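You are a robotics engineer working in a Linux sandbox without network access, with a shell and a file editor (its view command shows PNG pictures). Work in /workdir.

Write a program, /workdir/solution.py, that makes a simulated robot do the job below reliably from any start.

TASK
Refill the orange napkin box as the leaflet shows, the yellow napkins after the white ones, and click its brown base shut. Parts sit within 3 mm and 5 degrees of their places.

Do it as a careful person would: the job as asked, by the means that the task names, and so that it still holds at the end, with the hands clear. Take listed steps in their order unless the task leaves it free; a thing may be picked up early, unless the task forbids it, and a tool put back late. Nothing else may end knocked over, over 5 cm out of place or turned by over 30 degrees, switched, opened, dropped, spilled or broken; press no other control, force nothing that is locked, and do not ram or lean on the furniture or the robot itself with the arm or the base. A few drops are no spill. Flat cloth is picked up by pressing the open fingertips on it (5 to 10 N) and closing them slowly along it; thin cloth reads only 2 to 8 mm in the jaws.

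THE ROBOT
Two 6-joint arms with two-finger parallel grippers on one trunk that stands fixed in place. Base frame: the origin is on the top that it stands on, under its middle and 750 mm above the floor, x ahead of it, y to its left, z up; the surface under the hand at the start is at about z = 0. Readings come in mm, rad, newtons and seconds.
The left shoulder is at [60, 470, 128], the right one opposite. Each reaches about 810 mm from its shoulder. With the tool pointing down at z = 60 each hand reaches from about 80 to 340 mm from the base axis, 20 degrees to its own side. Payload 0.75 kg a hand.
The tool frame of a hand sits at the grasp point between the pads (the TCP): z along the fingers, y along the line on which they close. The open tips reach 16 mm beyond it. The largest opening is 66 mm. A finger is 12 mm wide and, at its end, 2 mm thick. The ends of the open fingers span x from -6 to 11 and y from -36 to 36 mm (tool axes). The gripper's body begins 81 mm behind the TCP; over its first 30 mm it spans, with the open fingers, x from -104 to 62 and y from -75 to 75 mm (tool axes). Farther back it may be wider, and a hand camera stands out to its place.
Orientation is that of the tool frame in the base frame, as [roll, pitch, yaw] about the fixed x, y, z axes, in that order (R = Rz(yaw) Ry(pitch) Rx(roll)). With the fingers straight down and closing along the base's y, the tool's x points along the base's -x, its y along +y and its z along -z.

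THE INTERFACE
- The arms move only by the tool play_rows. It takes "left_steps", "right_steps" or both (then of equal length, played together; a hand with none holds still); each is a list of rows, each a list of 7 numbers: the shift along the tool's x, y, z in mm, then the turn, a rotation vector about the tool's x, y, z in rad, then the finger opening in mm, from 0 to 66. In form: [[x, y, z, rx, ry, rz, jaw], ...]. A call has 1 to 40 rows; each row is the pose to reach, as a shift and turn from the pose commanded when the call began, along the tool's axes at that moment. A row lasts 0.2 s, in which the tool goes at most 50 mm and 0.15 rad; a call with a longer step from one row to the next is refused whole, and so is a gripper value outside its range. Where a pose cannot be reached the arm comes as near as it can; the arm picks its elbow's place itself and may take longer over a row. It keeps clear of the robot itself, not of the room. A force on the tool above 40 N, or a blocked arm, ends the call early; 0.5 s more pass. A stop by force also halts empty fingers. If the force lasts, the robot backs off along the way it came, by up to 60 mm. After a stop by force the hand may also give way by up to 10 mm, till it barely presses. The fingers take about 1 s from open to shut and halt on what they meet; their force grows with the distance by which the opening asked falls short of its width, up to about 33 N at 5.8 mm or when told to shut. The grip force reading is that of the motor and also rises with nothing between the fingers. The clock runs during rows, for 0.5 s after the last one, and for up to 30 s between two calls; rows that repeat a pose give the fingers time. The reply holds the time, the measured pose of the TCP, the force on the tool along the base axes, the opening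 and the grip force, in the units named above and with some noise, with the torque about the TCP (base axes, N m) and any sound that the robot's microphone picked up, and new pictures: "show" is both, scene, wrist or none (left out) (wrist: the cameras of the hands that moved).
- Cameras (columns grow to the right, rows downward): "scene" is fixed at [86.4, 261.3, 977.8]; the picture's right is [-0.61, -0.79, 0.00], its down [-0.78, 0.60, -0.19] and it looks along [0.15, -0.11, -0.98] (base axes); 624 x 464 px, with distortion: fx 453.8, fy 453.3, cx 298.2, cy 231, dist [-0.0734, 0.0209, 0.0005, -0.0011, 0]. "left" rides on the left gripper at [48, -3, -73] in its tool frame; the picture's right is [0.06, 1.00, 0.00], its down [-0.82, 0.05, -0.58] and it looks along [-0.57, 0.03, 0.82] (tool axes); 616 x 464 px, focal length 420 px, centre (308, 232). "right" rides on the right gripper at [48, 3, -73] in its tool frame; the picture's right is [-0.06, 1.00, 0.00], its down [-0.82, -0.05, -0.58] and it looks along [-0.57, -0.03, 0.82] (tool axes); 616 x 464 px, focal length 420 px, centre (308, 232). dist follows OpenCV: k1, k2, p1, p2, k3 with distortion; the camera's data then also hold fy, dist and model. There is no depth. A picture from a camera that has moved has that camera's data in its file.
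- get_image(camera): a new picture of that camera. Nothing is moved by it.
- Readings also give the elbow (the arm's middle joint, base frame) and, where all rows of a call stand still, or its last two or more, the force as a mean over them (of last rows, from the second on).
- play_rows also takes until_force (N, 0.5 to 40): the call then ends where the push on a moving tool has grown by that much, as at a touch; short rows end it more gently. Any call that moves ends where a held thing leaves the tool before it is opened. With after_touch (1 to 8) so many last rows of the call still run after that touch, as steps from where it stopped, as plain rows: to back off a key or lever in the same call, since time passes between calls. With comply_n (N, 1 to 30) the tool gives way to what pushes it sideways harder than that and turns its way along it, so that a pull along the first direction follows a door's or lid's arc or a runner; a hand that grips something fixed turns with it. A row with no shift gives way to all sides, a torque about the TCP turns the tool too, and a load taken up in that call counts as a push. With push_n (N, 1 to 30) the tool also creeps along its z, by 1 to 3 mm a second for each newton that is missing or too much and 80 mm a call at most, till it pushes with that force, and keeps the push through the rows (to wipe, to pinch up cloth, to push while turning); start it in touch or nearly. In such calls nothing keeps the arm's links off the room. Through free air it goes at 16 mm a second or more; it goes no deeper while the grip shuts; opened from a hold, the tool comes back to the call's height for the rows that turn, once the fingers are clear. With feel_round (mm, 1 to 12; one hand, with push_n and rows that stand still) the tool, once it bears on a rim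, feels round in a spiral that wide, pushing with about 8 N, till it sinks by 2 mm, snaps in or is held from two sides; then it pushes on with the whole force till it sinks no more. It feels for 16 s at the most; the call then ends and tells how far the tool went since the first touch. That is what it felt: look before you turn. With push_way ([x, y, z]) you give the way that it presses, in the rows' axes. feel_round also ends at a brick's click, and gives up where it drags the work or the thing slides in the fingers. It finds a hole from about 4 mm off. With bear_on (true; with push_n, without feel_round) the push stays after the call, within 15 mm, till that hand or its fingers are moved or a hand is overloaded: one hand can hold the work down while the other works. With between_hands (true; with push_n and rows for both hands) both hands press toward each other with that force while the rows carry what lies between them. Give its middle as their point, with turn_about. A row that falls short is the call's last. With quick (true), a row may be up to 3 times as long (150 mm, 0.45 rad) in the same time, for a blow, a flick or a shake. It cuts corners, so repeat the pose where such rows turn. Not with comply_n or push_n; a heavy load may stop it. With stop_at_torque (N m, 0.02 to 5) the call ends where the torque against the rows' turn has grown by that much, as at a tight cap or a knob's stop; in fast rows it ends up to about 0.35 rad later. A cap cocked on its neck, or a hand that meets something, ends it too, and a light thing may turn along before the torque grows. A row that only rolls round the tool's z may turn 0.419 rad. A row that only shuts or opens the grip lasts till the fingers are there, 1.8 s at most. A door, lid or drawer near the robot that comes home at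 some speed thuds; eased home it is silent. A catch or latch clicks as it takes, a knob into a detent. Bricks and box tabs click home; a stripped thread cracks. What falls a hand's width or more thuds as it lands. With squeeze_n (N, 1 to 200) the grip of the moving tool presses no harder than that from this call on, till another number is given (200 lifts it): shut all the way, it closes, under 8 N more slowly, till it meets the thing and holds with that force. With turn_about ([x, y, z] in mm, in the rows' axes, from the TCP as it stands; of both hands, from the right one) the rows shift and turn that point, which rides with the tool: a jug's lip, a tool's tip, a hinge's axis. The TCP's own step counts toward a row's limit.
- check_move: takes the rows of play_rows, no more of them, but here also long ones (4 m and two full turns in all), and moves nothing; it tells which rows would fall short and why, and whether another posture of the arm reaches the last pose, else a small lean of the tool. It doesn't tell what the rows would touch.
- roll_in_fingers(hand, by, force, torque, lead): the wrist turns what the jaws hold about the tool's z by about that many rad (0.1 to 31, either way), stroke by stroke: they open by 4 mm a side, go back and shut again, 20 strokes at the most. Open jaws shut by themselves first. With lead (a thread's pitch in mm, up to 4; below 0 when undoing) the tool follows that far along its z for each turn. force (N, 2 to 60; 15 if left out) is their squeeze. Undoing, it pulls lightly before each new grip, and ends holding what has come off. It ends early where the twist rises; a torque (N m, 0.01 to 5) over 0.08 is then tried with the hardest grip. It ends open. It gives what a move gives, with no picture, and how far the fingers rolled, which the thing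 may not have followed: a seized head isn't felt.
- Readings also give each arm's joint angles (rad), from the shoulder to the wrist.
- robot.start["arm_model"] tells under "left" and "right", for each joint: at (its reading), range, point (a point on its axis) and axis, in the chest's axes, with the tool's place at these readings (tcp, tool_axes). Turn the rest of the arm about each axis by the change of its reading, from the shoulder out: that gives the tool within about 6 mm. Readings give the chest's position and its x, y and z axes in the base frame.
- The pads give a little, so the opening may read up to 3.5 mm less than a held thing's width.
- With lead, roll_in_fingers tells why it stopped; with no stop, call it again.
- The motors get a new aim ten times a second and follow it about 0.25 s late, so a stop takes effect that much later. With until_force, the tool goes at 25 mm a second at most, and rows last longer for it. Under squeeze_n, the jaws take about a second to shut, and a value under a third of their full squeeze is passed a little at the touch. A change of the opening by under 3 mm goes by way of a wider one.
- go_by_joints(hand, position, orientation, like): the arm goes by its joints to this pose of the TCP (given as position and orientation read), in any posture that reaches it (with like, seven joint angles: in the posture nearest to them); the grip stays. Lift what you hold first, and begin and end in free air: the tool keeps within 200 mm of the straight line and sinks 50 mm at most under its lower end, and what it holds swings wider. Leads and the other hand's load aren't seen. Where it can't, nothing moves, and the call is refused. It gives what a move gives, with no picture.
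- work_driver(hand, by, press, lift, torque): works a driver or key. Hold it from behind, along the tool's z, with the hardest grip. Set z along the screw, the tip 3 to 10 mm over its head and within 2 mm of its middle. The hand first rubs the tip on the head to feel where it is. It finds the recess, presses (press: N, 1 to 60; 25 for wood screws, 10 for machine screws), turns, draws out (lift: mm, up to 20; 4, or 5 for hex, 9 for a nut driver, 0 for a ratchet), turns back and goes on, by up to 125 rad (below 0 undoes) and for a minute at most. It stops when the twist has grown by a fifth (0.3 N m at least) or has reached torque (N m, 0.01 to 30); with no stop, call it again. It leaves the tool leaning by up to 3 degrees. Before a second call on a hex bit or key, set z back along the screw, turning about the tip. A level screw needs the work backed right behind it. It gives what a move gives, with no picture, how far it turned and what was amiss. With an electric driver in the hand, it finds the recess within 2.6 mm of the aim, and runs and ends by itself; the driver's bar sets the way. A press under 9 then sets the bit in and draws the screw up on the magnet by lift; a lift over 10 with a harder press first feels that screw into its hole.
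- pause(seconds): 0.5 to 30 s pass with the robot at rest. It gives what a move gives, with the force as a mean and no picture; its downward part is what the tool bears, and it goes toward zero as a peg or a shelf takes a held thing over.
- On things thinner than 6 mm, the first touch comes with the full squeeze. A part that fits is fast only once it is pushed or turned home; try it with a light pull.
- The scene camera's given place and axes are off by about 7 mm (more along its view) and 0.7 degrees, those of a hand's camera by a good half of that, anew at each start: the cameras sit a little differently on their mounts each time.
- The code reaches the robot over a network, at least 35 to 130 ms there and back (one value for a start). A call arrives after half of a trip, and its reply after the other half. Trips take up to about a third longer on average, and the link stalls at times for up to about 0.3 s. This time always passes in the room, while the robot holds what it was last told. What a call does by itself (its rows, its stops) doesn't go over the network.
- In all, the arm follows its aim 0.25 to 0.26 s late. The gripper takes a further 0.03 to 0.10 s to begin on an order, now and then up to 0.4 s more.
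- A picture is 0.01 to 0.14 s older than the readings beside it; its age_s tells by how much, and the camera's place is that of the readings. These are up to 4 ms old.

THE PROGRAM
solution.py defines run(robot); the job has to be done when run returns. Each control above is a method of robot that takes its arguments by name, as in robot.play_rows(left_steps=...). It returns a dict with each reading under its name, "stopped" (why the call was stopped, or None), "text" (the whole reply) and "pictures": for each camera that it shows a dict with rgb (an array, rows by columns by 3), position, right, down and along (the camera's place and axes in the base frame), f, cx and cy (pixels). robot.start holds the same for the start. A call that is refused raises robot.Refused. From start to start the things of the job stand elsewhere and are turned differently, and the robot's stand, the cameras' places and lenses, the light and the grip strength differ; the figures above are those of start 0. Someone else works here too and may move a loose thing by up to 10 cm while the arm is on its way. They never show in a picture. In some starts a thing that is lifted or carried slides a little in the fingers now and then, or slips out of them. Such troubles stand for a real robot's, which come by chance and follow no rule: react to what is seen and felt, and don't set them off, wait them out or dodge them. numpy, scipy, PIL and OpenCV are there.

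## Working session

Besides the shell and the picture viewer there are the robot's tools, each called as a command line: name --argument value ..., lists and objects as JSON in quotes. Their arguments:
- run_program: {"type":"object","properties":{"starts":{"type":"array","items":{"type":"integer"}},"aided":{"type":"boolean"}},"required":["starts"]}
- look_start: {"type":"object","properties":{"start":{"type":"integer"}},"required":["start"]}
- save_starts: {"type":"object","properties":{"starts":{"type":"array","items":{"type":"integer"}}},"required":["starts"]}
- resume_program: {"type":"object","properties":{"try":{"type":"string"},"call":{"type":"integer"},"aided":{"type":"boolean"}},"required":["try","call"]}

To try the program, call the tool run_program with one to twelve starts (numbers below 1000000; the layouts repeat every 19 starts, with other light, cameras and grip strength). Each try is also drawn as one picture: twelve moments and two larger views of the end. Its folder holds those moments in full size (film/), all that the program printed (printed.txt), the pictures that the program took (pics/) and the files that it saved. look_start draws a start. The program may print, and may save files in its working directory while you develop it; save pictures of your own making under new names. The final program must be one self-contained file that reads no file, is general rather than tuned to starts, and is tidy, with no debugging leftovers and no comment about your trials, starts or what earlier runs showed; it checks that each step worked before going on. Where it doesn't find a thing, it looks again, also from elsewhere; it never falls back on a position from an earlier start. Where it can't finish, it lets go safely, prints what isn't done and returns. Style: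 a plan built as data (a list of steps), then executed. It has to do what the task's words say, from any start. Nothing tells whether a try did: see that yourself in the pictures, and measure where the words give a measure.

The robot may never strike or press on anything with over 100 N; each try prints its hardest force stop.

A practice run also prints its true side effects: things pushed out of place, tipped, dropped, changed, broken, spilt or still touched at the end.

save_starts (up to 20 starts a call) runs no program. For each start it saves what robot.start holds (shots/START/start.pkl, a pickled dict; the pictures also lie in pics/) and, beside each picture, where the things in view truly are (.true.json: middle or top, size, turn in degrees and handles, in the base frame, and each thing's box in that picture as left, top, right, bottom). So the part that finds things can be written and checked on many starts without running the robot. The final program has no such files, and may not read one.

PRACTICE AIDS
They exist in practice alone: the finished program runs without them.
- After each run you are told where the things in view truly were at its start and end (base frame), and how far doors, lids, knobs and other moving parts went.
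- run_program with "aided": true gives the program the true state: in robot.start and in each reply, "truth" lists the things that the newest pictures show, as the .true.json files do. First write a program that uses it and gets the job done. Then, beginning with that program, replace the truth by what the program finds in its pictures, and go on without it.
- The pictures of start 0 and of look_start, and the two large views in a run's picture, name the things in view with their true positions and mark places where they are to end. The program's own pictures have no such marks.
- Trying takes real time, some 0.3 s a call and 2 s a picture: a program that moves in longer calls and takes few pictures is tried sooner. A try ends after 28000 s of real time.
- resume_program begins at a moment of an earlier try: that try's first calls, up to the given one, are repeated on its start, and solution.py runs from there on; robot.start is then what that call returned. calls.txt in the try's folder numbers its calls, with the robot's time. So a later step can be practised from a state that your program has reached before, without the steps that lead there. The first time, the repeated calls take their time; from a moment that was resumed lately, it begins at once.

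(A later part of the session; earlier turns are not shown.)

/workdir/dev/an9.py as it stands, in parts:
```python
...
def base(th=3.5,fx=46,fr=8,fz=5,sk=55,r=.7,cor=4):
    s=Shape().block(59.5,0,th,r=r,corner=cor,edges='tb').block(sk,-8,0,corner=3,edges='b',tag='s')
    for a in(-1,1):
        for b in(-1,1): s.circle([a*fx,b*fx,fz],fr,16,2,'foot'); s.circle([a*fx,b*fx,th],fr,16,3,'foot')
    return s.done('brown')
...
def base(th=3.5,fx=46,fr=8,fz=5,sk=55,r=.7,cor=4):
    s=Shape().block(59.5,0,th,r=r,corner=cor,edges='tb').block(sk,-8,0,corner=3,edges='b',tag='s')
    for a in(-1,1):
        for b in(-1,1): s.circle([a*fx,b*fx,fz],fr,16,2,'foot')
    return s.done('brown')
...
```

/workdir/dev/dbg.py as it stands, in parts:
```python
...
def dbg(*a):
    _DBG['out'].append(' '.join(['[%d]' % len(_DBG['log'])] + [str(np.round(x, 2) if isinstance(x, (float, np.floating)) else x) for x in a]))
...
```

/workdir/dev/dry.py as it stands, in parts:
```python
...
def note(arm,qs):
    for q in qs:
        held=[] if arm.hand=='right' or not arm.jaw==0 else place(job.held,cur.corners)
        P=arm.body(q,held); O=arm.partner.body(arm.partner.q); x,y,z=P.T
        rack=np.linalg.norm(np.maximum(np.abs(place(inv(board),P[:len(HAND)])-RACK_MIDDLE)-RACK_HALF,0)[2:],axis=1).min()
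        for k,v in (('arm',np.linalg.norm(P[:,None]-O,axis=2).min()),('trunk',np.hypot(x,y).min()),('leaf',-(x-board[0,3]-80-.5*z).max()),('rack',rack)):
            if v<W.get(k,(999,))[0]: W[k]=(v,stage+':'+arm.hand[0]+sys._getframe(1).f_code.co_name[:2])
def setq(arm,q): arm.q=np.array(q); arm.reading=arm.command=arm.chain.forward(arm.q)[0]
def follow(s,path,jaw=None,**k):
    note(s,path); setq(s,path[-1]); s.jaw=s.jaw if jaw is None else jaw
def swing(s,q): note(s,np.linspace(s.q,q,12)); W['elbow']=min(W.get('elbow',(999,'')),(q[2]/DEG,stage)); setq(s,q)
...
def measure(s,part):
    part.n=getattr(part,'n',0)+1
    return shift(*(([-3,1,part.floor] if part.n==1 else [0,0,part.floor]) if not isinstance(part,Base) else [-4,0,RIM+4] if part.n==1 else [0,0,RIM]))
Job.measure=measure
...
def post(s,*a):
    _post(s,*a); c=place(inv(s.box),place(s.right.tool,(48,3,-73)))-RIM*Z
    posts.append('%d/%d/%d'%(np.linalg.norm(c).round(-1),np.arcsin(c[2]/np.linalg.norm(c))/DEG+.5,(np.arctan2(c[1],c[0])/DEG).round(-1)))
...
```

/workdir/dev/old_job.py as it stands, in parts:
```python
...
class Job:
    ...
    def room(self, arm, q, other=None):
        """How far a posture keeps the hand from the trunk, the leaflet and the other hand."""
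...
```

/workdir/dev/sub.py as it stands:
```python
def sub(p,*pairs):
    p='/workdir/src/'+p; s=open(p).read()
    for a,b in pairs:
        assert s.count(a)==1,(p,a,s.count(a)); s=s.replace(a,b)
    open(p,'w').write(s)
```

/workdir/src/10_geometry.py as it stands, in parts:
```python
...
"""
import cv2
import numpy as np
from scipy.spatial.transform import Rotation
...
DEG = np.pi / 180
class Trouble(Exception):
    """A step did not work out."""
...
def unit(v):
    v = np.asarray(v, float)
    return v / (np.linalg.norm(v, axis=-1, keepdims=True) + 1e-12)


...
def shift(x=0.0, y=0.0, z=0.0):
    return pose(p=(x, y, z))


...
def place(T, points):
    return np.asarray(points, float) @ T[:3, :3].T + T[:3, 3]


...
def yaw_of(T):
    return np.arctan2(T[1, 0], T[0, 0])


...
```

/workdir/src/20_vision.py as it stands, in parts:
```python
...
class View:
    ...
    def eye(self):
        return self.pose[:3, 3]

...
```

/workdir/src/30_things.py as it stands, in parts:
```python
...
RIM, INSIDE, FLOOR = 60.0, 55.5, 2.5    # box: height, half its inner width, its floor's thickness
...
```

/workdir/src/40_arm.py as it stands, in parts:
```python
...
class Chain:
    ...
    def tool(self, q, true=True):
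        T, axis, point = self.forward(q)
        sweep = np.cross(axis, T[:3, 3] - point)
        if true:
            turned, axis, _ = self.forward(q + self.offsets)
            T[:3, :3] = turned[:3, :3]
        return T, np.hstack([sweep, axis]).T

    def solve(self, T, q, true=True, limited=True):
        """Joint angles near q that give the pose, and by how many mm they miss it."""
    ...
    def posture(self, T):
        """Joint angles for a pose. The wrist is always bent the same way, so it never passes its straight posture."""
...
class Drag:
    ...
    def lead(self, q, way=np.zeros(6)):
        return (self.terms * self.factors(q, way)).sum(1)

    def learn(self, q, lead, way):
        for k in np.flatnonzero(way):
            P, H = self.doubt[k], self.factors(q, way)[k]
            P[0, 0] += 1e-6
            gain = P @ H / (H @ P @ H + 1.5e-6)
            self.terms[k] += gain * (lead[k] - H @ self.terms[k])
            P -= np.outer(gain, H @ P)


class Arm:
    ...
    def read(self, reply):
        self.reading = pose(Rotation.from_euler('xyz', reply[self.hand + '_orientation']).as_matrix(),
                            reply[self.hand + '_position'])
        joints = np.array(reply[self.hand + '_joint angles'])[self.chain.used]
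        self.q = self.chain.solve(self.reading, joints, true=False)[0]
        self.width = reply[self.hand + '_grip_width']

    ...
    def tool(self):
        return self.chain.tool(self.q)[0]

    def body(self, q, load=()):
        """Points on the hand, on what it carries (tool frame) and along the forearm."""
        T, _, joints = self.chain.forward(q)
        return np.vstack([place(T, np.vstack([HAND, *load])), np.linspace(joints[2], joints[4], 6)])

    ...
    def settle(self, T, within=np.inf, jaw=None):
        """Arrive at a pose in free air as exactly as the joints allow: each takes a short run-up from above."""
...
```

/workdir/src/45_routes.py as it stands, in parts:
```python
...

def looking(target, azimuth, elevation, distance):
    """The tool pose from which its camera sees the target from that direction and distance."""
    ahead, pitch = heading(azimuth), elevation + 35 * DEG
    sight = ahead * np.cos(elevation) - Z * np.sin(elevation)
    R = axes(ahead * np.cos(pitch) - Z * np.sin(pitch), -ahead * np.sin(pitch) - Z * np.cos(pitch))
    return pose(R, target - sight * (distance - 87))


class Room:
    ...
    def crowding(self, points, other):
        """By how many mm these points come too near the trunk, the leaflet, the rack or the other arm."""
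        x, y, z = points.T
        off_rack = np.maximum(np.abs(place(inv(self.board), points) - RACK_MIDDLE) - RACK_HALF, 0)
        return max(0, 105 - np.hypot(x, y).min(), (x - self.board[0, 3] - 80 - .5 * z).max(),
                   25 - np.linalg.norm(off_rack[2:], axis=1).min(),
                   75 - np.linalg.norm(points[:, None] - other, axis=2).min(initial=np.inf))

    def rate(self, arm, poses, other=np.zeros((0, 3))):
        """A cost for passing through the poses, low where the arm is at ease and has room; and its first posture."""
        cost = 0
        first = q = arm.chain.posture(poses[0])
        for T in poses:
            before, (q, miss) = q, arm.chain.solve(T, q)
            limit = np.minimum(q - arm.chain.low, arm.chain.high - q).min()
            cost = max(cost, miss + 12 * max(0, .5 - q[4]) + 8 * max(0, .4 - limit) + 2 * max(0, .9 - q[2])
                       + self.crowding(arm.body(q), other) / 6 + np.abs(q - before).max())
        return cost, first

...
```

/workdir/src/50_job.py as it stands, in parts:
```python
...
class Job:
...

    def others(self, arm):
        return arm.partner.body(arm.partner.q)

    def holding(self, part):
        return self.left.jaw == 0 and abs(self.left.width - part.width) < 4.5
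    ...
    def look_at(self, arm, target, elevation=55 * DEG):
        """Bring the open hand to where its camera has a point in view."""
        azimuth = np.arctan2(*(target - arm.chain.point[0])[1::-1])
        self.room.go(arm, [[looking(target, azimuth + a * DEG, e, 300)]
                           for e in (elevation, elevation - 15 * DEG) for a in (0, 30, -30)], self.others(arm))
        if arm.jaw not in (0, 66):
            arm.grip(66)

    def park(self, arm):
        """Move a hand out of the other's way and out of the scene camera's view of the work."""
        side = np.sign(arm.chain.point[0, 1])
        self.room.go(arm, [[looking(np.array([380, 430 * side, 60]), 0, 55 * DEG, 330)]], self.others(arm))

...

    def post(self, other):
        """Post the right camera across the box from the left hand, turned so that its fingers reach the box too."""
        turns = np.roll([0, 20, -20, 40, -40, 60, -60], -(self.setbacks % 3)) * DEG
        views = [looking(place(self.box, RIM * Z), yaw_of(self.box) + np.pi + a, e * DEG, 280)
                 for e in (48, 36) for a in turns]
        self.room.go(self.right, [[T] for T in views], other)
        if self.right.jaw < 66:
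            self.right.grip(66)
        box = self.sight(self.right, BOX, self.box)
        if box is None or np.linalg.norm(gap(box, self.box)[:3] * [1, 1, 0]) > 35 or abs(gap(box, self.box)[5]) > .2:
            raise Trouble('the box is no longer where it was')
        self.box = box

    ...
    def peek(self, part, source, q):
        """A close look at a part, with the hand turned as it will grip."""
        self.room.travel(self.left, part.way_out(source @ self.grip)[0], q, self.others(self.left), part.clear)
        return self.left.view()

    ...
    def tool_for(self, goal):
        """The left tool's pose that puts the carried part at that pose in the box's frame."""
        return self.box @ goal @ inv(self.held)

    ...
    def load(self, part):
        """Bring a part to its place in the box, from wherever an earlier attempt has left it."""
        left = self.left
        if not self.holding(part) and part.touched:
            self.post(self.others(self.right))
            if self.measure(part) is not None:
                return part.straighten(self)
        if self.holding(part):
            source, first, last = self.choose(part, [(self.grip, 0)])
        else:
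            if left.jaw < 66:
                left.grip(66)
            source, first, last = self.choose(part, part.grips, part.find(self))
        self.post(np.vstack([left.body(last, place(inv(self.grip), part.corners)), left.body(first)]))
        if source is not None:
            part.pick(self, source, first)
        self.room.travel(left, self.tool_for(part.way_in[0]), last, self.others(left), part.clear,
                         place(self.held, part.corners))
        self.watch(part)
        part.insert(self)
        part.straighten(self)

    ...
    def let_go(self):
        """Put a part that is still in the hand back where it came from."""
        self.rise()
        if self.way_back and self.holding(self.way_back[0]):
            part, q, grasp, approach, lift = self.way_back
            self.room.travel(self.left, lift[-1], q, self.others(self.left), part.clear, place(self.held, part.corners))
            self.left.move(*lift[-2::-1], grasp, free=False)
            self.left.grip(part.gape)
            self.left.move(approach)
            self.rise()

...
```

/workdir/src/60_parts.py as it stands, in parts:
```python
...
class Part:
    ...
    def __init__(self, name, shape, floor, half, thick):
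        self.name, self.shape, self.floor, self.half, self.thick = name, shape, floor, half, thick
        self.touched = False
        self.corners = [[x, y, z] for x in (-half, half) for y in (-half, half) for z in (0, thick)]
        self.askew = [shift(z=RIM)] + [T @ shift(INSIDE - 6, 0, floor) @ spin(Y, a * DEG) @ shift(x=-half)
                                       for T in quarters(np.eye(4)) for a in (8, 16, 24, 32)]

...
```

```bash
cd /workdir && python3 - <<'E'
s=open('dev/dry.py').read()
s=s.replace("else [0,0,part.floor]) if not","else [-1,.3,part.floor]) if not").replace("[-3,1,part.floor]","[-2.5,.5,part.floor]").replace("else [-1,.3,part.floor]","else ([-1.2,.2,part.floor] if getattr(part,'below',0) else [0,0,part.floor])")
open('dev/dry.py','w').write(s)
E
time python3 dev/dry.py - 
```

```text
 0 (305,-72) arm 92 w:lsw trunk 207 s:rsw leaf -2 w:lsw rack 141 y:lfo elbow 9 l | 280/37/0  g1  FAIL l the right arm cannot reach [ 446. -144.  239.]
 1 (273,-48) arm 45 l:lfo trunk 110 l:lfo leaf -20 l:lfo rack 0 b:lfo elbow 25 s | 280/37/0 280/37/-40 280/49/0  g1 g0 g0 
 2 (208,-71) arm 50 l:lsw trunk 104 l:rfo leaf -11 b:lfo rack 0 b:lfo elbow 25 s | 280/37/0 280/37/0 280/49/0  g1 g0 g2 
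 3 (221,-128) arm 50 l:lfo trunk 81 y:lfo leaf 0 b:lfo rack 0 b:lfo elbow 25 s | 280/37/0 280/37/0 280/49/0  g1 g0 g2 
 4 (264,-95) arm 50 l:lfo trunk 121 y:lfo leaf -29 l:lfo rack 0 b:lfo elbow 25 s | 280/37/0 280/37/0 280/49/0  g5 g0 g1 
 5 (261,-56) arm 50 l:lfo trunk 114 b:lfo leaf -11 y:lfo rack 0 b:lfo elbow 25 s | 280/37/0 280/37/0 280/49/0  g1 g0 g1 
 6 (270,-95) arm 50 l:lfo trunk 75 y:lfo leaf -18 l:lfo rack 0 b:lfo elbow 25 s | 280/37/0 280/37/0 280/49/0  g0 g0 g1 
 7 (260,-104) arm 50 l:lsw trunk 160 l:lfo leaf 0 l:lfo rack 0 b:lfo elbow 25 s | 280/37/0 280/37/0 280/49/0  g1 g0 g0 
 8 (227,-100) arm 50 l:lsw trunk 126 w:lfo leaf 29 b:lfo rack 0 b:lfo elbow 25 s | 280/37/0 280/37/0 280/49/0  g0 g0 g0 
 9 (211,-47) arm 48 l:lsw trunk 94 b:lsw leaf -13 w:lfo rack 41 l:lfo elbow 25 s | 280/37/40 280/37/40 280/49/0  g3 g0 g5 
10 (236,-81) arm 48 l:lfo trunk 80 l:lfo leaf -4 l:rfo rack 0 b:lfo elbow 25 s | 280/37/0 280/37/0 280/49/0  g1 g0 g0 
11 (175,-116) arm 46 l:lfo trunk 89 l:lfo leaf 13 b:lfo rack 0 b:lfo elbow 25 s | 280/37/0 280/37/60 280/49/0  g5 g2 g1 
12 (229,-112) arm 48 l:lfo trunk 77 l:lfo leaf 5 l:rfo rack 0 b:lfo elbow 25 s | 280/37/0 280/37/0 280/49/0  g1 g0 g2 
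13 (259,-107) arm 49 l:lfo trunk 102 l:lfo leaf -9 l:rfo rack 0 b:lfo elbow 25 s | 280/37/0 280/37/0 280/49/0  g1 g0 g2 
14 (339,-72) arm 47 l:lfo trunk 94 y:lfo leaf -11 w:lfo rack 82 l:lfo elbow 25 s | 280/37/-40 280/37/-40 280/49/-20  g0 g0 g5 
15 (254,-29) arm 29 l:lsw trunk 97 l:lfo leaf -4 l:lfo rack 0 b:lfo elbow 25 s | 280/37/0 280/37/-20 280/49/0  g1 g0 g0 
16 (334,-40) arm 50 l:lsw trunk 216 s:rsw leaf -6 w:lfo rack 0 b:lfo elbow 25 s | 280/37/0 280/37/0 280/49/0  g1 g0 g0 
17 (224,-131) arm 50 l:lsw trunk 134 l:lfo leaf 6 w:lsw rack 0 b:lfo elbow 25 s | 280/37/0 280/37/0 280/49/0  g1 g0 g0 
18 (268,-55) arm 50 l:lsw trunk 108 b:lfo leaf -11 l:lfo rack 28 l:lfo elbow 25 s | 280/37/0 280/37/0 280/49/0  g1 g0 g5 
real	1m33.128s
user	1m32.458s
sys	0m0.059s
```

```bash
cd /workdir && python3 - <<'E'
s=open('dev/dry.py').read()
s=s.replace("stage+':'+arm.hand[0]+sys._getframe(1).f_code.co_name[:2])","stage+':'+arm.hand[0]+'/'+'.'.join(sys._getframe(i).f_code.co_name[:5] for i in (3,2)))")
open('dev/dry.py','w').write(s)
E
python3 dev/dry.py - 3 4 6 12 15; python3 - <<'E'
import pickle
L=pickle.load(open('/workdir/dev/layouts.pkl','rb'))
for k,l in enumerate(L): print(k,l)
E
```

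```text
 3 (221,-128) arm 50 l:l/settl.follo trunk 81 y:l/move.follo leaf 0 b:l/move.follo rack 0 b:l/settl.follo elbow 25 s | 280/37/0 280/37/0 280/49/0  g1 g0 g2 
 4 (264,-95) arm 50 l:l/settl.follo trunk 121 y:l/move.follo leaf -29 l:l/move.follo rack 0 b:l/settl.follo elbow 25 s | 280/37/0 280/37/0 280/49/0  g5 g0 g1 
 6 (270,-95) arm 50 l:l/settl.follo trunk 75 y:l/move.follo leaf -18 l:l/move.follo rack 0 b:l/settl.follo elbow 25 s | 280/37/0 280/37/0 280/49/0  g0 g0 g1 
12 (229,-112) arm 48 l:l/settl.follo trunk 77 l:l/trave.follo leaf 5 l:r/settl.follo rack 0 b:l/settl.follo elbow 25 s | 280/37/0 280/37/0 280/49/0  g1 g0 g2 
15 (254,-29) arm 29 l:l/trave.swing trunk 97 l:l/trave.follo leaf -4 l:l/move.follo rack 0 b:l/settl.follo elbow 25 s | 280/37/0 280/37/-20 280/49/0  g1 g0 g0 
0 ([305.0, -72.0, 30.0], -120.0, [326.0, 152.0, 36.0], -91.0, [297.0, 307.0, 15.0], -174.0, [350.0, -240.0, 35.0])
1 ([273.0, -48.0, 30.0], -103.0, [252.0, 165.0, 36.0], -93.0, [290.0, 279.0, 15.0], 156.0, [300.0, -240.0, 35.0])
2 ([208.0, -71.0, 30.0], -144.0, [260.0, 123.0, 36.0], -90.0, [240.0, 270.0, 15.0], -68.0, [300.0, -240.0, 35.0])
3 ([221.0, -128.0, 30.0], -151.0, [310.0, 73.0, 36.0], -90.0, [305.0, 192.0, 15.0], -179.0, [350.0, -290.0, 35.0])
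4 ([264.0, -95.0, 30.0], -75.0, [261.0, 107.0, 36.0], -88.0, [305.0, 248.0, 15.0], -47.0, [300.0, -290.0, 35.0])
5 ([261.0, -56.0, 30.0], -142.0, [268.0, 159.0, 36.0], -87.0, [288.0, 303.0, 15.0], -53.0, [300.0, -240.0, 35.0])
6 ([270.0, -95.0, 30.0], 35.0, [301.0, 102.0, 36.0], -96.0, [344.0, 216.0, 15.0], 10.0, [350.0, -290.0, 35.0])
7 ([260.0, -104.0, 30.0], 80.0, [276.0, 106.0, 36.0], -88.0, [293.0, 250.0, 15.0], -123.0, [300.0, -290.0, 35.0])
8 ([227.0, -100.0, 30.0], 85.0, [270.0, 81.0, 36.0], -85.0, [259.0, 196.0, 15.0], 74.0, [300.0, -290.0, 35.0])
9 ([211.0, -47.0, 30.0], 10.0, [285.0, 144.0, 36.0], -99.0, [234.0, 272.0, 15.0], 178.0, [350.0, -240.0, 35.0])
10 ([236.0, -81.0, 30.0], 66.0, [267.0, 97.0, 36.0], -87.0, [217.0, 239.0, 15.0], 102.0, [300.0, -290.0, 35.0])
11 ([175.0, -116.0, 30.0], -84.0, [275.0, 104.0, 36.0], -86.0, [193.0, 239.0, 15.0], 128.0, [300.0, -290.0, 35.0])
12 ([229.0, -112.0, 30.0], 59.0, [259.0, 85.0, 36.0], -95.0, [213.0, 227.0, 15.0], 144.0, [300.0, -290.0, 35.0])
13 ([259.0, -107.0, 30.0], -35.0, [270.0, 84.0, 36.0], -85.0, [202.0, 192.0, 15.0], -66.0, [300.0, -290.0, 35.0])
14 ([339.0, -72.0, 30.0], 67.0, [321.0, 123.0, 36.0], -89.0, [341.0, 245.0, 15.0], 143.0, [350.0, -240.0, 35.0])
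15 ([254.0, -29.0, 30.0], -100.0, [313.0, 150.0, 36.0], -92.0, [337.0, 293.0, 15.0], -66.0, [350.0, -240.0, 35.0])
16 ([334.0, -40.0, 30.0], -82.0, [303.0, 153.0, 36.0], -94.0, [275.0, 283.0, 15.0], -80.0, [350.0, -240.0, 35.0])
17 ([224.0, -131.0, 30.0], 79.0, [270.0, 78.0, 36.0], -93.0, [278.0, 199.0, 15.0], -108.0, [300.0, -290.0, 35.0])
18 ([268.0, -55.0, 30.0], -38.0, [310.0, 144.0, 36.0], -93.0, [340.0, 259.0, 15.0], 68.0, [350.0, -240.0, 35.0])
```

```bash
cd /workdir && sed -e "s/^        for k,v in (('arm'/        if rack<5 and stage=='b': print(rack,place(inv(board),P[:len(HAND)])[2+np.linalg.norm(np.maximum(np.abs(place(inv(board),P[:len(HAND)])-RACK_MIDDLE)-RACK_HALF,0)[2:],axis=1).argmin()].round(),HAND[2+np.linalg.norm(np.maximum(np.abs(place(inv(board),P[:len(HAND)])-RACK_MIDDLE)-RACK_HALF,0)[2:],axis=1).argmin()],place(inv(board),P[0]).round())\n&/" dev/dry.py > /tmp/d.py && python3 /tmp/d.py - 3 | tail -12
```

```text
0.7436044627958722 [213.  36.  48.] [   0.  -75. -111.] [ 89. -11.  46.]
3.1063114184421465 [211.   9.  37.] [  35.  -75. -111.] [75. -6. 32.]
3.1063114184421465 [211.   9.  37.] [  35.  -75. -111.] [75. -6. 32.]
0.7708189846187565 [213.  15.  30.] [  35.  -75. -111.] [77.  0. 23.]
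 3 (221,-128) arm 50 l:l/settl.follo trunk 81 y:l/move.follo leaf 0 b:l/move.follo rack 0 b:l/settl.follo elbow 25 s | 280/37/0 280/37/0 280/49/0  g1 g0 g2 
```

```bash
cd /workdir && python3 - <<'E'
exec(open('/workdir/dev/sub.py').read())
s=open('src/45_routes.py').read()
i=s.index("    def rate(self")
s=s[:i]+'''    def rate(self, arm, poses, other=NOTHING):
        """A cost for passing through the poses, low where the arm is at ease and has room; and its first posture."""
        cost = 0
        first = q = arm.chain.posture(poses[0])
        for T in poses:
            before, (q, miss) = q, arm.chain.solve(T, q)
            limit = np.minimum(q - arm.chain.low, arm.chain.high - q).min()
            cost = max(cost, miss + 12 * max(0, .5 - q[4]) + 8 * max(0, .4 - limit) + 2 * max(0, .9 - q[2])
                       + 15 * max(0, STRETCHED - q[2]) + self.crowding(arm.body(q), other) / 6
                       + np.abs(q - before).max())
        return cost, first

    def go(self, arm, options, needed=NOTHING):
        """Travel to the easiest of these (pose, penalty), clear of the room that the other arm has or will need."""
        other = np.vstack([arm.partner.body(arm.partner.q), needed])
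        rated = [(*self.rate(arm, [T], other), T, penalty) for T, penalty in options]
        cost, q, T, _ = min(rated, key=lambda r: r[0] + r[3] + .3 * np.abs(r[1] - arm.q).max())
        dbg('go', arm.hand, cost, (q / DEG).round())  #D
        if cost > 15:
            raise Trouble(f'the {arm.hand} arm cannot get there')
        self.travel(arm, T, q, 150)

    def travel(self, arm, T, q, height, load=()):
        """Go to pose T in a posture near q, with hand and load above that height on the way."""
        other, routes = arm.partner.body(arm.partner.q), []
        allowed = max(40, self.crowding(arm.body(arm.q, load), other) + 5)
        for extra in (0, 40, 90):
            first, last = (arm.chain.solve(shift(z=max(0, height + extra - arm.body(k, load)[:, 2].min()))
                                           @ arm.chain.tool(k)[0], k)[0] for k in (arm.q, arm.chain.solve(T, q)[0]))
            strain = extra / 5 + 300 * (max(0, STRETCHED - first[2]) + max(0, STRETCHED - last[2]))
            for lean in (0, .25, .5):
                via = (first + last) / 2 - lean * np.eye(6)[1]
                bodies = [arm.body(k, load) for k in np.vstack([np.linspace(first, via, 8), np.linspace(via, last, 8)])]
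                faults = [max(0, height - 8 - b[:, 2].min()) + self.crowding(b, other) for b in bodies]
                if max(faults) < allowed:
                    routes.append((sum(faults) + strain + 30 * lean, first, [via, last] if lean else [last]))
        if not routes:
            raise Trouble(f'the {arm.hand} arm has no free way')
        cost, first, stops = min(routes, key=lambda route: route[0])
        dbg('  route', cost, len(stops))  #D
        if np.abs(first - arm.q).max() > .01:
            arm.follow(np.linspace(arm.q, first, 4)[1:])
        for stop in stops:
            arm.swing(stop)
        arm.settle(T)
'''
s=s.replace('''routes

def looking''','''routes

NOTHING = np.zeros((0, 3))
STRETCHED = .4      # an elbow bent by less than this makes the arm hard to steer


def looking''')
open('src/45_routes.py','w').write(s)
sub('50_job.py',
('''    def others(self, arm):
        return arm.partner.body(arm.partner.q)

''',''),
('''        self.room.go(arm, [[looking(target, azimuth + a * DEG, e, 300)]
                           for e in (elevation, elevation - 15 * DEG) for a in (0, 30, -30)], self.others(arm))
''','''        self.room.go(arm, [(looking(target, azimuth + a * DEG, elevation - e * DEG, 300), abs(a) / 100 + e / 25)
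                           for e in (0, 15) for a in (0, 30, -30)])
'''),
('''[[looking(np.array([380, 430 * side, 60]), 0, 55 * DEG, 330)]], self.others(arm))''','''[(looking(np.array([380, 430 * side, 60]), 0, 55 * DEG, 330), 0)])'''),
('''    def post(self, other):''','''    def post(self, needed=NOTHING):'''),
('''        views = [looking(place(self.box, RIM * Z), yaw_of(self.box) + np.pi + a, e * DEG, 280)
                 for e in (48, 36) for a in turns]
        self.room.go(self.right, [[T] for T in views], other)
''','''        views = [(looking(place(self.box, RIM * Z), yaw_of(self.box) + np.pi + a, e * DEG, distance), penalty + .2 * k)
                 for e, distance, penalty in ((48, 280, 0), (36, 280, 1.4), (36, 330, 2)) for k, a in enumerate(turns)]
        self.room.go(self.right, views, needed)
'''),
('''[0], q, self.others(self.left), part.clear)''','''[0], q, part.clear)'''),
('''            self.post(self.others(self.right))
            if self.measure''','''            self.post()
            if self.measure'''),
('''        self.room.travel(left, self.tool_for(part.way_in[0]), last, self.others(left), part.clear,
                         place(self.held, part.corners))
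''','''        self.room.travel(left, self.tool_for(part.way_in[0]), last, part.clear, place(self.held, part.corners))
'''),
('''            self.post(self.others(self.right))
            base.str''','''            self.post()
            base.str'''),
('''q, self.others(self.left), part.clear, place(''','''q, part.clear, place('''),
)
sub('40_arm.py',
('''            P[0, 0] += 1e-6
            gain = P @ H / (H @ P @ H + 1.5e-6)
            self.terms[k] += gain * (lead[k] - H @ self.terms[k])
            P -= np.outer(gain, H @ P)
''','''            surprise = lead[k] - H @ self.terms[k]
            if abs(surprise) < .04:
                P[0, 0] += 1e-6
                gain = P @ H / (H @ P @ H + 1.5e-6)
                self.terms[k] += gain * surprise
                P -= np.outer(gain, H @ P)
'''))
E
grep -n "others(" src/*.py; (python3 dev/dry.py - 0 1 2 3 4 5 6 7 8 9 > /tmp/a.txt & python3 dev/dry.py - 10 11 12 13 14 15 16 17 18 >/tmp/b.txt; wait; cat /tmp/a.txt /tmp/b.txt | sed 's/rack.*elbow/elbow/; s/\.follo//g')
```

```text
 0 (305,-72) arm 89 l:l/settl trunk 100 b:l/move leaf -2 w:l/trave.swing elbow 25 s | 280/37/0 330/36/-20 280/49/0  g1 g0 g5 
 1 (273,-48) arm 91 l:l/settl trunk 110 l:l/move leaf -20 l:l/move elbow 25 s | 280/37/0 330/36/-60 280/49/0  g1 g0 g0 
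 2 (208,-71) arm 92 w:l/trave.swing trunk 104 l:r/settl leaf -11 b:l/move elbow 25 s | 280/37/0 330/36/0 280/49/0  g1 g0 g2 
 3 (221,-128) arm 86 w:l/trave.swing trunk 81 y:l/move leaf 0 b:l/move elbow 25 s | 280/37/0 330/36/0 280/49/0  g1 g0 g2 
 4 (264,-95) arm 92 y:l/trave.swing trunk 121 y:l/move leaf -29 l:l/move elbow 25 s | 280/37/0 330/36/0 280/49/0  g5 g0 g1 
 5 (261,-56) arm 65 b:l/trave.swing trunk 114 b:l/move leaf -11 y:l/move elbow 25 s | 280/37/0 330/36/0 280/49/0  g1 g0 g1 
 6 (270,-95) arm 56 b:l/trave.swing trunk 75 y:l/move leaf -18 l:l/move elbow 25 s | 280/37/0 330/36/0 280/49/0  g0 g0 g1 
 7 (260,-104) arm 92 y:l/trave.swing trunk 160 l:l/trave leaf 0 l:l/move elbow 25 s | 280/37/0 330/36/0 280/49/0  g1 g0 g0 
 8 (227,-100) arm 92 y:l/trave.swing trunk 126 w:l/move leaf 29 b:l/move elbow 25 s | 280/37/0 330/36/0 280/49/0  g0 g0 g0 
 9 (211,-47) arm 69 b:l/trave.swing trunk 94 b:l/trave.swing leaf -13 w:l/move elbow 25 s | 280/37/40 330/36/40 280/49/0  g3 g0 g5 
10 (236,-81) arm 88 l:l/settl trunk 80 l:l/trave leaf 8 l:r/trave.swing elbow 25 s | 280/37/0 330/36/-20 280/49/0  g1 g0 g0 
11 (175,-116) arm 89 l:l/settl trunk 89 l:l/trave leaf 13 b:l/settl elbow 25 s | 280/37/0 330/36/0 280/49/0  g5 g2 g1 
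12 (229,-112) arm 89 l:l/settl trunk 77 l:l/trave leaf 5 w:l/trave.swing elbow 25 s | 280/37/0 330/36/-20 280/49/0  g1 g0 g2 
13 (259,-107) arm 89 l:l/settl trunk 102 l:l/settl leaf 4 b:l/move elbow 25 s | 280/37/0 330/36/-20 280/49/0  g1 g0 g2 
14 (339,-72) arm 89 l:l/settl trunk 94 y:l/trave leaf -11 w:l/move elbow 25 s | 330/36/-40 330/36/-40 280/49/-20  g0 g0 g5 
15 (254,-29) arm 87 l:l/settl trunk 97 l:l/trave leaf -4 l:l/move elbow 25 s | 280/37/0 330/36/-40 280/49/0  g1 g0 g0 
16 (334,-40) arm 92 w:l/trave.swing trunk 216 s:r/trave.swing leaf -6 w:l/move elbow 25 s | 280/37/0 330/36/0 280/49/0  g1 g0 g0 
17 (224,-131) arm 92 y:l/trave.swing trunk 134 l:l/trave leaf 6 w:l/trave.swing elbow 25 s | 280/37/0 330/36/0 280/49/0  g1 g0 g0 
18 (268,-55) arm 92 w:l/trave.swing trunk 108 b:l/trave leaf -11 l:l/move elbow 25 s | 280/37/0 330/36/0 280/49/0  g1 g0 g5 
```

```bash
cd /workdir && python3 - <<'E'
exec(open('/workdir/dev/sub.py').read())
sub('45_routes.py',("routes.append((sum(faults) + strain","routes.append((3 * sum(faults) + strain"))
E
(python3 dev/dry.py - 5 6 9 14 > /tmp/a.txt & python3 dev/dry.py 1 >/tmp/b.txt; wait; cat /tmp/a.txt /tmp/b.txt | sed 's/rack.*elbow/elbow/; s/\.follo//g')
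```

```text
 5 (261,-56) arm 65 b:l/trave.swing trunk 114 b:l/move leaf -11 y:l/move elbow 25 s | 280/37/0 330/36/0 280/49/0  g1 g0 g1 
 6 (270,-95) arm 56 b:l/trave.swing trunk 75 y:l/move leaf -18 l:l/move elbow 25 s | 280/37/0 330/36/0 280/49/0  g0 g0 g1 
 9 (211,-47) arm 69 b:l/trave.swing trunk 94 b:l/trave.swing leaf -13 w:l/move elbow 25 s | 280/37/40 330/36/40 280/49/0  g3 g0 g5 
14 (339,-72) arm 89 l:l/settl trunk 94 y:l/trave leaf -11 w:l/move elbow 25 s | 330/36/-40 330/36/-40 280/49/-20  g0 g0 g5 
 0 (306,-169) arm 69 l:l/settl trunk 193 l:l/trave leaf 21 y:l/trave.swing elbow 25 s | 280/37/0 280/37/20 280/49/0  g3 g7 g2 
 1 (338,-47) arm 54 b:l/trave.swing trunk 70 b:l/trave.swing leaf -69 w:l/move elbow 25 s | 280/37/-20 330/36/-20 280/49/-20  g2 g1 g4 
 2 (272,-99) arm 92 w:l/trave.swing trunk 170 l:l/trave leaf 4 l:l/trave.swing elbow 25 s | 280/37/0 330/36/0 280/49/0  g1 g0 g0 
 3 (134,-114) arm 90 l:l/settl trunk 66 l:l/trave leaf 2 b:l/settl elbow 25 s | 280/37/0 330/36/0 280/49/0  g5 g2 g1 
 4 (210,-166) arm 91 l:l/settl trunk 100 l:l/trave leaf -29 l:l/move elbow 25 s | 280/37/0 330/36/0 280/49/20  g3 g2 g2 
 5 (249,-111) arm 89 l:l/settl trunk 102 l:l/trave leaf -4 l:l/move elbow 25 s | 280/37/0 330/36/-40 280/49/0  g1 g2 g0 
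 6 (213,-123) arm 38 b:l/trave.swing trunk 76 b:l/trave.swing leaf -18 l:l/move elbow 25 s | 280/37/0 330/36/0 280/49/0  g1 g0 g4 
 7 (205,-154) arm 92 y:l/trave.swing trunk 124 l:l/trave leaf 0 l:l/move elbow 25 s | 280/37/0 330/36/0 280/49/0  g1 g0 g0 
 8 (313,-94) arm 76 b:l/trave.swing trunk 111 b:l/trave leaf -31 w:l/move elbow 25 s | 280/37/-20 330/36/-20 280/49/0  g1 g0 g1 
 9 (168,-86) arm 57 b:l/trave.swing trunk 62 b:l/trave.swing leaf -13 w:l/move elbow 25 s | 280/37/40 330/36/20 280/49/0  g3 g1 g5 
10 (237,-136) arm 47 b:l/trave.swing trunk 71 b:l/move leaf 3 w:l/trave.swing elbow 25 s | 280/37/0 330/36/0 280/49/0  g1 g0 g1 
11 (241,-161) arm 92 y:l/trave.swing trunk 136 y:l/move leaf 26 w:l/trave.swing elbow 25 s | 280/37/0 330/36/0 280/49/0  g1 g0 g0 
12 (153,-103) arm 88 w:l/trave.swing trunk 85 l:r/move leaf 9 w:l/move elbow 25 s | 280/37/20 330/36/20 280/49/0  g3 g1  FAIL b the left arm has no free way
13 (176,-104) arm 84 w:l/settl trunk 111 l:l/trave leaf 29 b:l/move elbow 25 s | 280/37/20 330/36/0 280/49/0  g1 g0 g2 
14 (357,-132) arm 64 l:l/settl trunk 89 b:l/trave leaf -24 w:l/move elbow 25 s | 330/36/-40 280/37/-40 280/49/0  g0 g6 g1 
15 (254,-104) arm 89 l:l/trave.swing trunk 101 l:l/trave leaf -4 l:l/move elbow 25 s | 280/37/0 330/36/0 280/49/0  g1 g0 g2 
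16 (246,-64) arm 88 l:l/settl trunk 89 l:l/trave leaf 14 w:l/move elbow 25 s | 280/37/0 330/36/-20 280/49/0  g1 g0 g0 
17 (274,-162) arm 66 l:l/settl trunk 81 w:l/trave leaf -3 l:r/settl elbow 25 s | 280/37/0 280/37/-20 280/49/0  g3 g8 g2 
18 (218,-77) arm 92 w:l/trave.swing trunk 120 b:r/trave.swing leaf -11 l:l/move elbow 25 s | 280/37/0 330/36/0 280/49/0  g1 g0 g2 
```

```bash
cd /workdir && sed -e "s/^        for k,v in (('arm'/        D=np.linalg.norm(P[:,None]-O,axis=2); i,j=np.unravel_index(D.argmin(),D.shape)\n        if stage=='b' and arm.hand=='left' and sys._getframe(1).f_code.co_name=='swing' and arm.jaw==0: print(D.min().round(),i,j,HAND[i] if i<len(HAND) else '',HAND[j] if j<len(HAND) else '',P[i].round(),(q\/DEG).round(),arm.chain.tool(q)[0][:3,3].round(),np.hypot(x,y).min().round())\n&/" dev/dry.py > /tmp/d.py && python3 /tmp/d.py - 6 | tail -26
```

```text
191.0 42 20  [-104.  -25.  -81.] [354.  36. 180.] [ 26.  -5. 122.  80.  64. -21.] [311. 154. 227.] 240.0
194.0 42 20  [-104.  -25.  -81.] [337.  36. 172.] [ 28.  -7. 122.  72.  62. -28.] [297. 155. 221.] 232.0
198.0 42 20  [-104.  -25.  -81.] [323.  38. 165.] [ 30.  -9. 121.  64.  60. -34.] [287. 157. 215.] 235.0
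204.0 42 20  [-104.  -25.  -81.] [313.  42. 161.] [ 33. -11. 120.  56.  58. -40.] [281. 162. 213.] 250.0
209.0 42 20  [-104.  -25.  -81.] [306.  47. 159.] [ 35. -13. 120.  48.  56. -47.] [278. 167. 213.] 273.0
213.0 42 20  [-104.  -25.  -81.] [303.  53. 160.] [ 37. -16. 119.  40.  54. -53.] [278. 173. 216.] 283.0
216.0 42 20  [-104.  -25.  -81.] [302.  59. 163.] [ 40. -18. 118.  32.  52. -59.] [281. 178. 223.] 279.0
217.0 42 20  [-104.  -25.  -81.] [304.  66. 170.] [ 42. -20. 118.  24.  50. -66.] [286. 183. 233.] 269.0
216.0 42 20  [-104.  -25.  -81.] [308.  72. 180.] [ 45. -22. 117.  16.  48. -72.] [291. 187. 248.] 255.0
215.0 42 20  [-104.  -25.  -81.] [314.  79. 194.] [ 47. -24. 116.   8.  46. -78.] [296. 190. 266.] 247.0
213.0 42 20  [-104.  -25.  -81.] [322.  85. 211.] [ 49. -26. 115.  -0.  44. -85.] [300. 193. 289.] 248.0
211.0 42 20  [-104.  -25.  -81.] [330.  91. 233.] [ 52. -28. 115.  -8.  42. -91.] [303. 195. 314.] 245.0
211.0 42 20  [-104.  -25.  -81.] [330.  91. 233.] [ 52. -28. 115.  -8.  42. -91.] [303. 195. 314.] 245.0
216.0 42 20  [-104.  -25.  -81.] [344.  88. 217.] [ 54. -25. 114. -17.  40. -98.] [314. 182. 308.] 240.0
220.0 42 20  [-104.  -25.  -81.] [358.  84. 204.] [  56.  -22.  113.  -25.   38. -104.] [323. 167. 303.] 239.0
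222.0 42 20  [-104.  -25.  -81.] [371.  77. 194.] [  59.  -19.  113.  -33.   36. -110.] [328. 149. 299.] 243.0
201.0 1 20 [ 4. 35. 16.] [-104.  -25.  -81.] [328.  90. 298.] [  61.  -16.  112.  -41.   34. -117.] [331. 129. 295.] 235.0
163.0 40 2  [-35. -75. -81.] [437.  19. 288.] [  64.  -12.  111.  -49.   32. -123.] [330. 106. 291.] 225.0
121.0 40 2  [-35. -75. -81.] [419. -20. 285.] [  66.   -9.  111.  -57.   30. -129.] [325.  82. 286.] 215.0
80.0 40 2  [-35. -75. -81.] [394. -58. 277.] [  68.   -6.  110.  -65.   28. -136.] [316.  56. 279.] 194.0
57.0 40 2  [-35. -75. -81.] [364. -94. 263.] [  71.   -3.  109.  -73.   26. -142.] [303.  30. 271.] 175.0
59.0 40 20  [-104.  -25.  -81.] [ 329. -127.  243.] [  73.    0.  109.  -81.   24. -148.] [286.   4. 260.] 161.0
79.0 0 20 [  4. -35.  16.] [-104.  -25.  -81.] [288. -38. 274.] [  75.    3.  108.  -89.   22. -155.] [266. -22. 247.] 139.0
79.0 42 0  [  4. -35.  16.] [ 349. -108.  180.] [  78.    6.  107.  -97.   20. -161.] [241. -45. 231.] 118.0
 6 (270,-95) arm 56 b:l/trave.swing trunk 75 y:l/move.follo leaf -18 l:l/move.follo rack 0 b:l/settl.follo elbow 25 s | 280/37/0 330/36/0 280/49/0  g0 g0 g1 
```

```bash
cd /workdir && python3 - <<'E'
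exec(open('/workdir/dev/sub.py').read())
s=open('src/45_routes.py').read()
i=s.index("    def travel(self")
s=s[:i]+'''    def travel(self, arm, T, q, height, load=()):
        """Go to pose T in a posture near q, with hand and load above that height on the way."""
        def stations(q, backs):
            """Postures above that one, and drawn back toward the shoulder, with the cost of each detour."""
            at, lowest = arm.chain.tool(q)[0], arm.body(q, load)[:, 2].min()
            homeward = unit((arm.chain.point[0] - at[:3, 3]) * [1, 1, 0])
            for extra, back in product((0, 40, 90), backs):
                k, miss = arm.chain.solve(shift(*homeward * back + max(0, height + extra - lowest) * Z) @ at, q)
                yield k, (extra + back) / 8 + 10 * miss + 300 * max(0, STRETCHED - k[2])

        other, routes = arm.partner.body(arm.partner.q), []
        allowed = max(40, self.crowding(arm.body(arm.q, load), other) + 5)
        ends = product(stations(arm.q, (0,)), stations(arm.chain.solve(T, q)[0], (0, 80)), (0, .25, .5))
        for (first, before), (last, after), lean in ends:
            via = (first + last) / 2 - lean * np.eye(6)[1]
            bodies = [arm.body(k, load) for k in np.vstack([np.linspace(first, via, 8), np.linspace(via, last, 8)])]
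            faults = [max(0, height - 8 - b[:, 2].min()) + self.crowding(b, other) for b in bodies]
            if max(faults) < allowed:
                routes.append((3 * sum(faults) + before + after + 30 * lean, first, [via, last] if lean else [last]))
        if not routes:
            raise Trouble(f'the {arm.hand} arm has no free way')
        cost, first, stops = min(routes, key=lambda route: route[0])
        dbg('  route', cost, len(stops))  #D
        if np.abs(first - arm.q).max() > .01:
            arm.follow(np.linspace(arm.q, first, 4)[1:])
        for stop in stops:
            arm.swing(stop)
        arm.settle(T)
'''
open('src/45_routes.py','w').write(s)
sub('10_geometry.py',('import cv2\n','from itertools import product\n\nimport cv2\n'))
sub('60_parts.py',("for x in (-half, half) for y in (-half, half) for z in (0, thick)]","for x in (-half, 0, half) for y in (-half, 0, half) for z in (0, thick)]"))
E
(python3 dev/dry.py - > /tmp/a.txt & python3 dev/dry.py 1 >/tmp/b.txt; wait; cat /tmp/a.txt /tmp/b.txt | sed 's/rack.*elbow/elbow/; s/\.follo//g')
```

```text
 0 (305,-72) arm 89 l:l/settl trunk 100 b:l/move leaf 9 w:l/trave.swing elbow 25 s | 280/37/0 330/36/-20 280/49/0  g1 g0 g5 
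 1 (273,-48) arm 91 l:l/settl trunk 110 l:l/move leaf -20 l:l/move elbow 25 s | 280/37/0 330/36/-60 280/49/0  g1 g0 g0 
 2 (208,-71) arm 92 w:l/trave.swing trunk 104 l:r/settl leaf -11 b:l/move elbow 25 s | 280/37/0 330/36/0 280/49/0  g1 g0 g2 
 3 (221,-128) arm 92 w:l/trave.swing trunk 81 y:l/move leaf 0 b:l/move elbow 25 s | 280/37/0 330/36/0 280/49/0  g1 g0 g2 
 4 (264,-95) arm 82 l:l/trave.swing trunk 121 y:l/move leaf -29 l:l/move elbow 25 s | 280/37/0 330/36/0 280/49/0  g5 g0 g1 
 5 (261,-56) arm 50 b:l/trave.swing trunk 114 b:l/move leaf -11 y:l/move elbow 25 s | 280/37/0 330/36/0 280/49/0  g1 g0 g1 
 6 (270,-95) arm 80 b:l/trave.swing trunk 75 y:l/move leaf -18 l:l/move elbow 25 s | 280/37/0 330/36/0 280/49/0  g0 g0 g1 
 7 (260,-104) arm 92 y:l/trave.swing trunk 160 l:l/trave leaf 0 l:l/move elbow 25 s | 280/37/0 330/36/0 280/49/0  g1 g0 g0 
 8 (227,-100) arm 92 y:l/trave.swing trunk 126 w:l/move leaf 29 b:l/move elbow 25 s | 280/37/0 330/36/0 280/49/0  g0 g0 g0 
 9 (211,-47) arm 69 b:l/trave.swing trunk 94 b:l/trave.swing leaf -13 w:l/move elbow 25 s | 280/37/40 330/36/40 280/49/0  g3 g0 g5 
10 (236,-81) arm 88 l:l/settl trunk 80 l:l/trave leaf 8 l:r/trave.swing elbow 25 s | 280/37/0 330/36/-20 280/49/0  g1 g0 g0 
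11 (175,-116) arm 89 l:l/settl trunk 89 l:l/trave leaf 13 b:l/settl elbow 25 s | 280/37/0 330/36/0 280/49/0  g5 g2 g1 
12 (229,-112) arm 89 l:l/settl trunk 77 l:l/trave leaf 5 w:l/trave.swing elbow 25 s | 280/37/0 330/36/-20 280/49/0  g1 g0 g2 
13 (259,-107) arm 89 l:l/settl trunk 102 l:l/settl leaf 4 b:l/move elbow 25 s | 280/37/0 330/36/-20 280/49/0  g1 g0 g2 
14 (339,-72) arm 89 l:l/settl trunk 94 y:l/trave leaf -11 w:l/move elbow 25 s | 330/36/-40 330/36/-40 280/49/-20  g0 g0 g5 
15 (254,-29) arm 87 l:l/settl trunk 97 l:l/trave leaf -4 l:l/move elbow 25 s | 280/37/0 330/36/-40 280/49/0  g1 g0 g0 
16 (334,-40) arm 92 w:l/trave.swing trunk 216 s:r/trave.swing leaf -6 w:l/move elbow 25 s | 280/37/0 330/36/0 280/49/0  g1 g0 g0 
17 (224,-131) arm 92 y:l/trave.swing trunk 134 l:l/trave leaf 6 w:l/trave.swing elbow 25 s | 280/37/0 330/36/0 280/49/0  g1 g0 g0 
18 (268,-55) arm 92 w:l/trave.swing trunk 108 b:l/trave leaf -11 l:l/move elbow 25 s | 280/37/0 330/36/0 280/49/0  g1 g0 g5 
 0 (306,-169) arm 69 l:l/settl trunk 193 l:l/trave leaf 5 w:l/trave.swing elbow 25 s | 280/37/0 280/37/20 280/49/0  g3 g7 g2 
 1 (338,-47) arm 72 w:l/settl trunk 83 b:l/trave.swing leaf -69 w:l/move elbow 25 s | 280/37/-20 330/36/-20 280/49/-20  g2 g1 g4 
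 2 (272,-99) arm 92 w:l/trave.swing trunk 170 l:l/trave leaf 4 l:l/trave.swing elbow 25 s | 280/37/0 330/36/0 280/49/0  g1 g0 g0 
 3 (134,-114) arm 90 l:l/settl trunk 66 l:l/trave leaf 2 b:l/settl elbow 25 s | 280/37/0 330/36/0 280/49/0  g5 g2 g1 
 4 (210,-166) arm 91 l:l/settl trunk 100 l:l/trave leaf -29 l:l/move elbow 25 s | 280/37/0 330/36/0 280/49/20  g3 g2 g2 
 5 (249,-111) arm 89 l:l/settl trunk 102 l:l/trave leaf -4 l:l/move elbow 25 s | 280/37/0 330/36/-40 280/49/0  g1 g2 g0 
 6 (213,-123) arm 56 b:l/trave.swing trunk 91 b:l/trave.swing leaf -18 l:l/move elbow 25 s | 280/37/0 330/36/0 280/49/0  g1 g0 g4 
 7 (205,-154) arm 92 y:l/trave.swing trunk 124 l:l/trave leaf 0 l:l/move elbow 25 s | 280/37/0 330/36/0 280/49/0  g1 g0 g0 
 8 (313,-94) arm 73 b:l/trave.swing trunk 111 b:l/trave leaf -31 w:l/move elbow 25 s | 280/37/-20 330/36/-20 280/49/0  g1 g0 g1 
 9 (168,-86) arm 57 b:l/trave.swing trunk 62 b:l/trave.swing leaf -13 w:l/move elbow 25 s | 280/37/40 330/36/20 280/49/0  g3 g1 g5 
10 (237,-136) arm 83 b:l/trave.swing trunk 71 b:l/move leaf 3 w:l/trave.swing elbow 25 s | 280/37/0 330/36/0 280/49/0  g1 g0 g1 
11 (241,-161) arm 92 y:l/trave.swing trunk 136 y:l/move leaf 6 w:l/trave.swing elbow 25 s | 280/37/0 330/36/0 280/49/0  g1 g0 g0 
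12 (153,-103) arm 88 w:l/trave.swing trunk 64 b:l/settl leaf 9 w:l/move elbow 25 s | 280/37/20 330/36/20 280/49/0  g3 g1  FAIL b the left arm has no free way
13 (176,-104) arm 84 w:l/settl trunk 111 l:l/trave leaf 29 b:l/move elbow 25 s | 280/37/20 330/36/0 280/49/0  g1 g0 g2 
14 (357,-132) arm 64 l:l/settl trunk 89 b:l/trave leaf -24 w:l/move elbow 25 s | 330/36/-40 280/37/-40 280/49/0  g0 g6 g1 
15 (254,-104) arm 89 l:l/trave.swing trunk 101 l:l/trave leaf -4 l:l/move elbow 25 s | 280/37/0 330/36/0 280/49/0  g1 g0 g2 
16 (246,-64) arm 88 l:l/settl trunk 89 l:l/trave leaf 8 w:l/trave.swing elbow 25 s | 280/37/0 330/36/-20 280/49/0  g1 g0 g0 
17 (274,-162) arm 66 l:l/settl trunk 81 w:l/trave leaf -3 l:r/settl elbow 25 s | 280/37/0 280/37/-20 280/49/0  g3 g8 g2 
18 (218,-77) arm 92 w:l/trave.swing trunk 120 b:r/trave.swing leaf -11 l:l/move elbow 25 s | 280/37/0 330/36/0 280/49/0  g1 g0 g2 
```

```bash
cd /workdir && python3 - <<'E'
exec(open('/workdir/dev/sub.py').read())
sub('45_routes.py',
('''        other, routes = arm.partner.body(arm.partner.q), []
        allowed = max(40, self.crowding(arm.body(arm.q, load), other) + 5)
        ends = product(stations(arm.q, (0,)), stations(arm.chain.solve(T, q)[0], (0, 80)), (0, .25, .5))
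        for (first, before), (last, after), lean in ends:
            via = (first + last) / 2 - lean * np.eye(6)[1]
''','''        other, goal, routes = arm.partner.body(arm.partner.q), arm.chain.solve(T, q)[0], []
        allowed = max(40, *(self.crowding(arm.body(k, load), other) + 5 for k in (arm.q, goal)))
        # Halfway the shoulder may lean back, and its turn may lag so that the wrist has turned before the hand arrives.
        for (first, before), (last, after), lean, lag in product(stations(arm.q, (0,)), stations(goal, (0, 80)),
                                                                 (0, .25, .5), (0, .4)):
            via = (first + last) / 2 - [lag * (last - first)[0], lean, 0, 0, 0, 0]
'''),
('''                routes.append((3 * sum(faults) + before + after + 30 * lean, first, [via, last] if lean else [last]))
''','''                routes.append((3 * sum(faults) + before + after + 30 * (lean + lag), first,
                               [via, last] if lean or lag else [last]))
'''))
E
time (python3 dev/dry.py - > /tmp/a.txt & python3 dev/dry.py 1 >/tmp/b.txt; wait; cat /tmp/a.txt /tmp/b.txt | sed 's/rack.*elbow/elbow/; s/\.follo//g' | awk '{ if ($4<75 || $7<75 || /FAIL/) print }')
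```

```text
 5 (261,-56) arm 50 b:l/trave.swing trunk 114 b:l/move leaf -11 y:l/move elbow 25 s | 280/37/0 330/36/0 280/49/0  g1 g0 g1 
 9 (211,-47) arm 69 b:l/trave.swing trunk 94 b:l/trave.swing leaf -13 w:l/move elbow 25 s | 280/37/40 330/36/40 280/49/0  g3 g0 g5 
 0 (306,-169) arm 69 l:l/settl trunk 193 l:l/trave leaf 5 w:l/trave.swing elbow 25 s | 280/37/0 280/37/20 280/49/0  g3 g7 g2 
 1 (338,-47) arm 72 w:l/settl trunk 83 b:l/trave.swing leaf -69 w:l/move elbow 25 s | 280/37/-20 330/36/-20 280/49/-20  g2 g1 g4 
 3 (134,-114) arm 90 l:l/settl trunk 66 l:l/trave leaf 2 b:l/settl elbow 25 s | 280/37/0 330/36/0 280/49/0  g5 g2 g1 
 6 (213,-123) arm 56 b:l/trave.swing trunk 91 b:l/trave.swing leaf -18 l:l/move elbow 25 s | 280/37/0 330/36/0 280/49/0  g1 g0 g4 
 8 (313,-94) arm 73 b:l/trave.swing trunk 111 b:l/trave leaf -31 w:l/move elbow 25 s | 280/37/-20 330/36/-20 280/49/0  g1 g0 g1 
 9 (168,-86) arm 57 b:l/trave.swing trunk 62 b:l/trave.swing leaf -13 w:l/move elbow 25 s | 280/37/40 330/36/20 280/49/0  g3 g1 g5 
10 (237,-136) arm 83 b:l/trave.swing trunk 71 b:l/move leaf 3 w:l/trave.swing elbow 25 s | 280/37/0 330/36/0 280/49/0  g1 g0 g1 
12 (153,-103) arm 88 w:l/trave.swing trunk 64 b:l/settl leaf 9 w:l/move elbow 25 s | 280/37/20 330/36/20 280/49/0  g3 g1  FAIL b the left arm has no free way
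14 (357,-132) arm 64 l:l/settl trunk 89 b:l/trave leaf -24 w:l/move elbow 25 s | 330/36/-40 280/37/-40 280/49/0  g0 g6 g1 
17 (274,-162) arm 66 l:l/settl trunk 81 w:l/trave leaf -3 l:r/settl elbow 25 s | 280/37/0 280/37/-20 280/49/0  g3 g8 g2 
real	4m6.399s
user	7m56.964s
sys	0m0.134s
```

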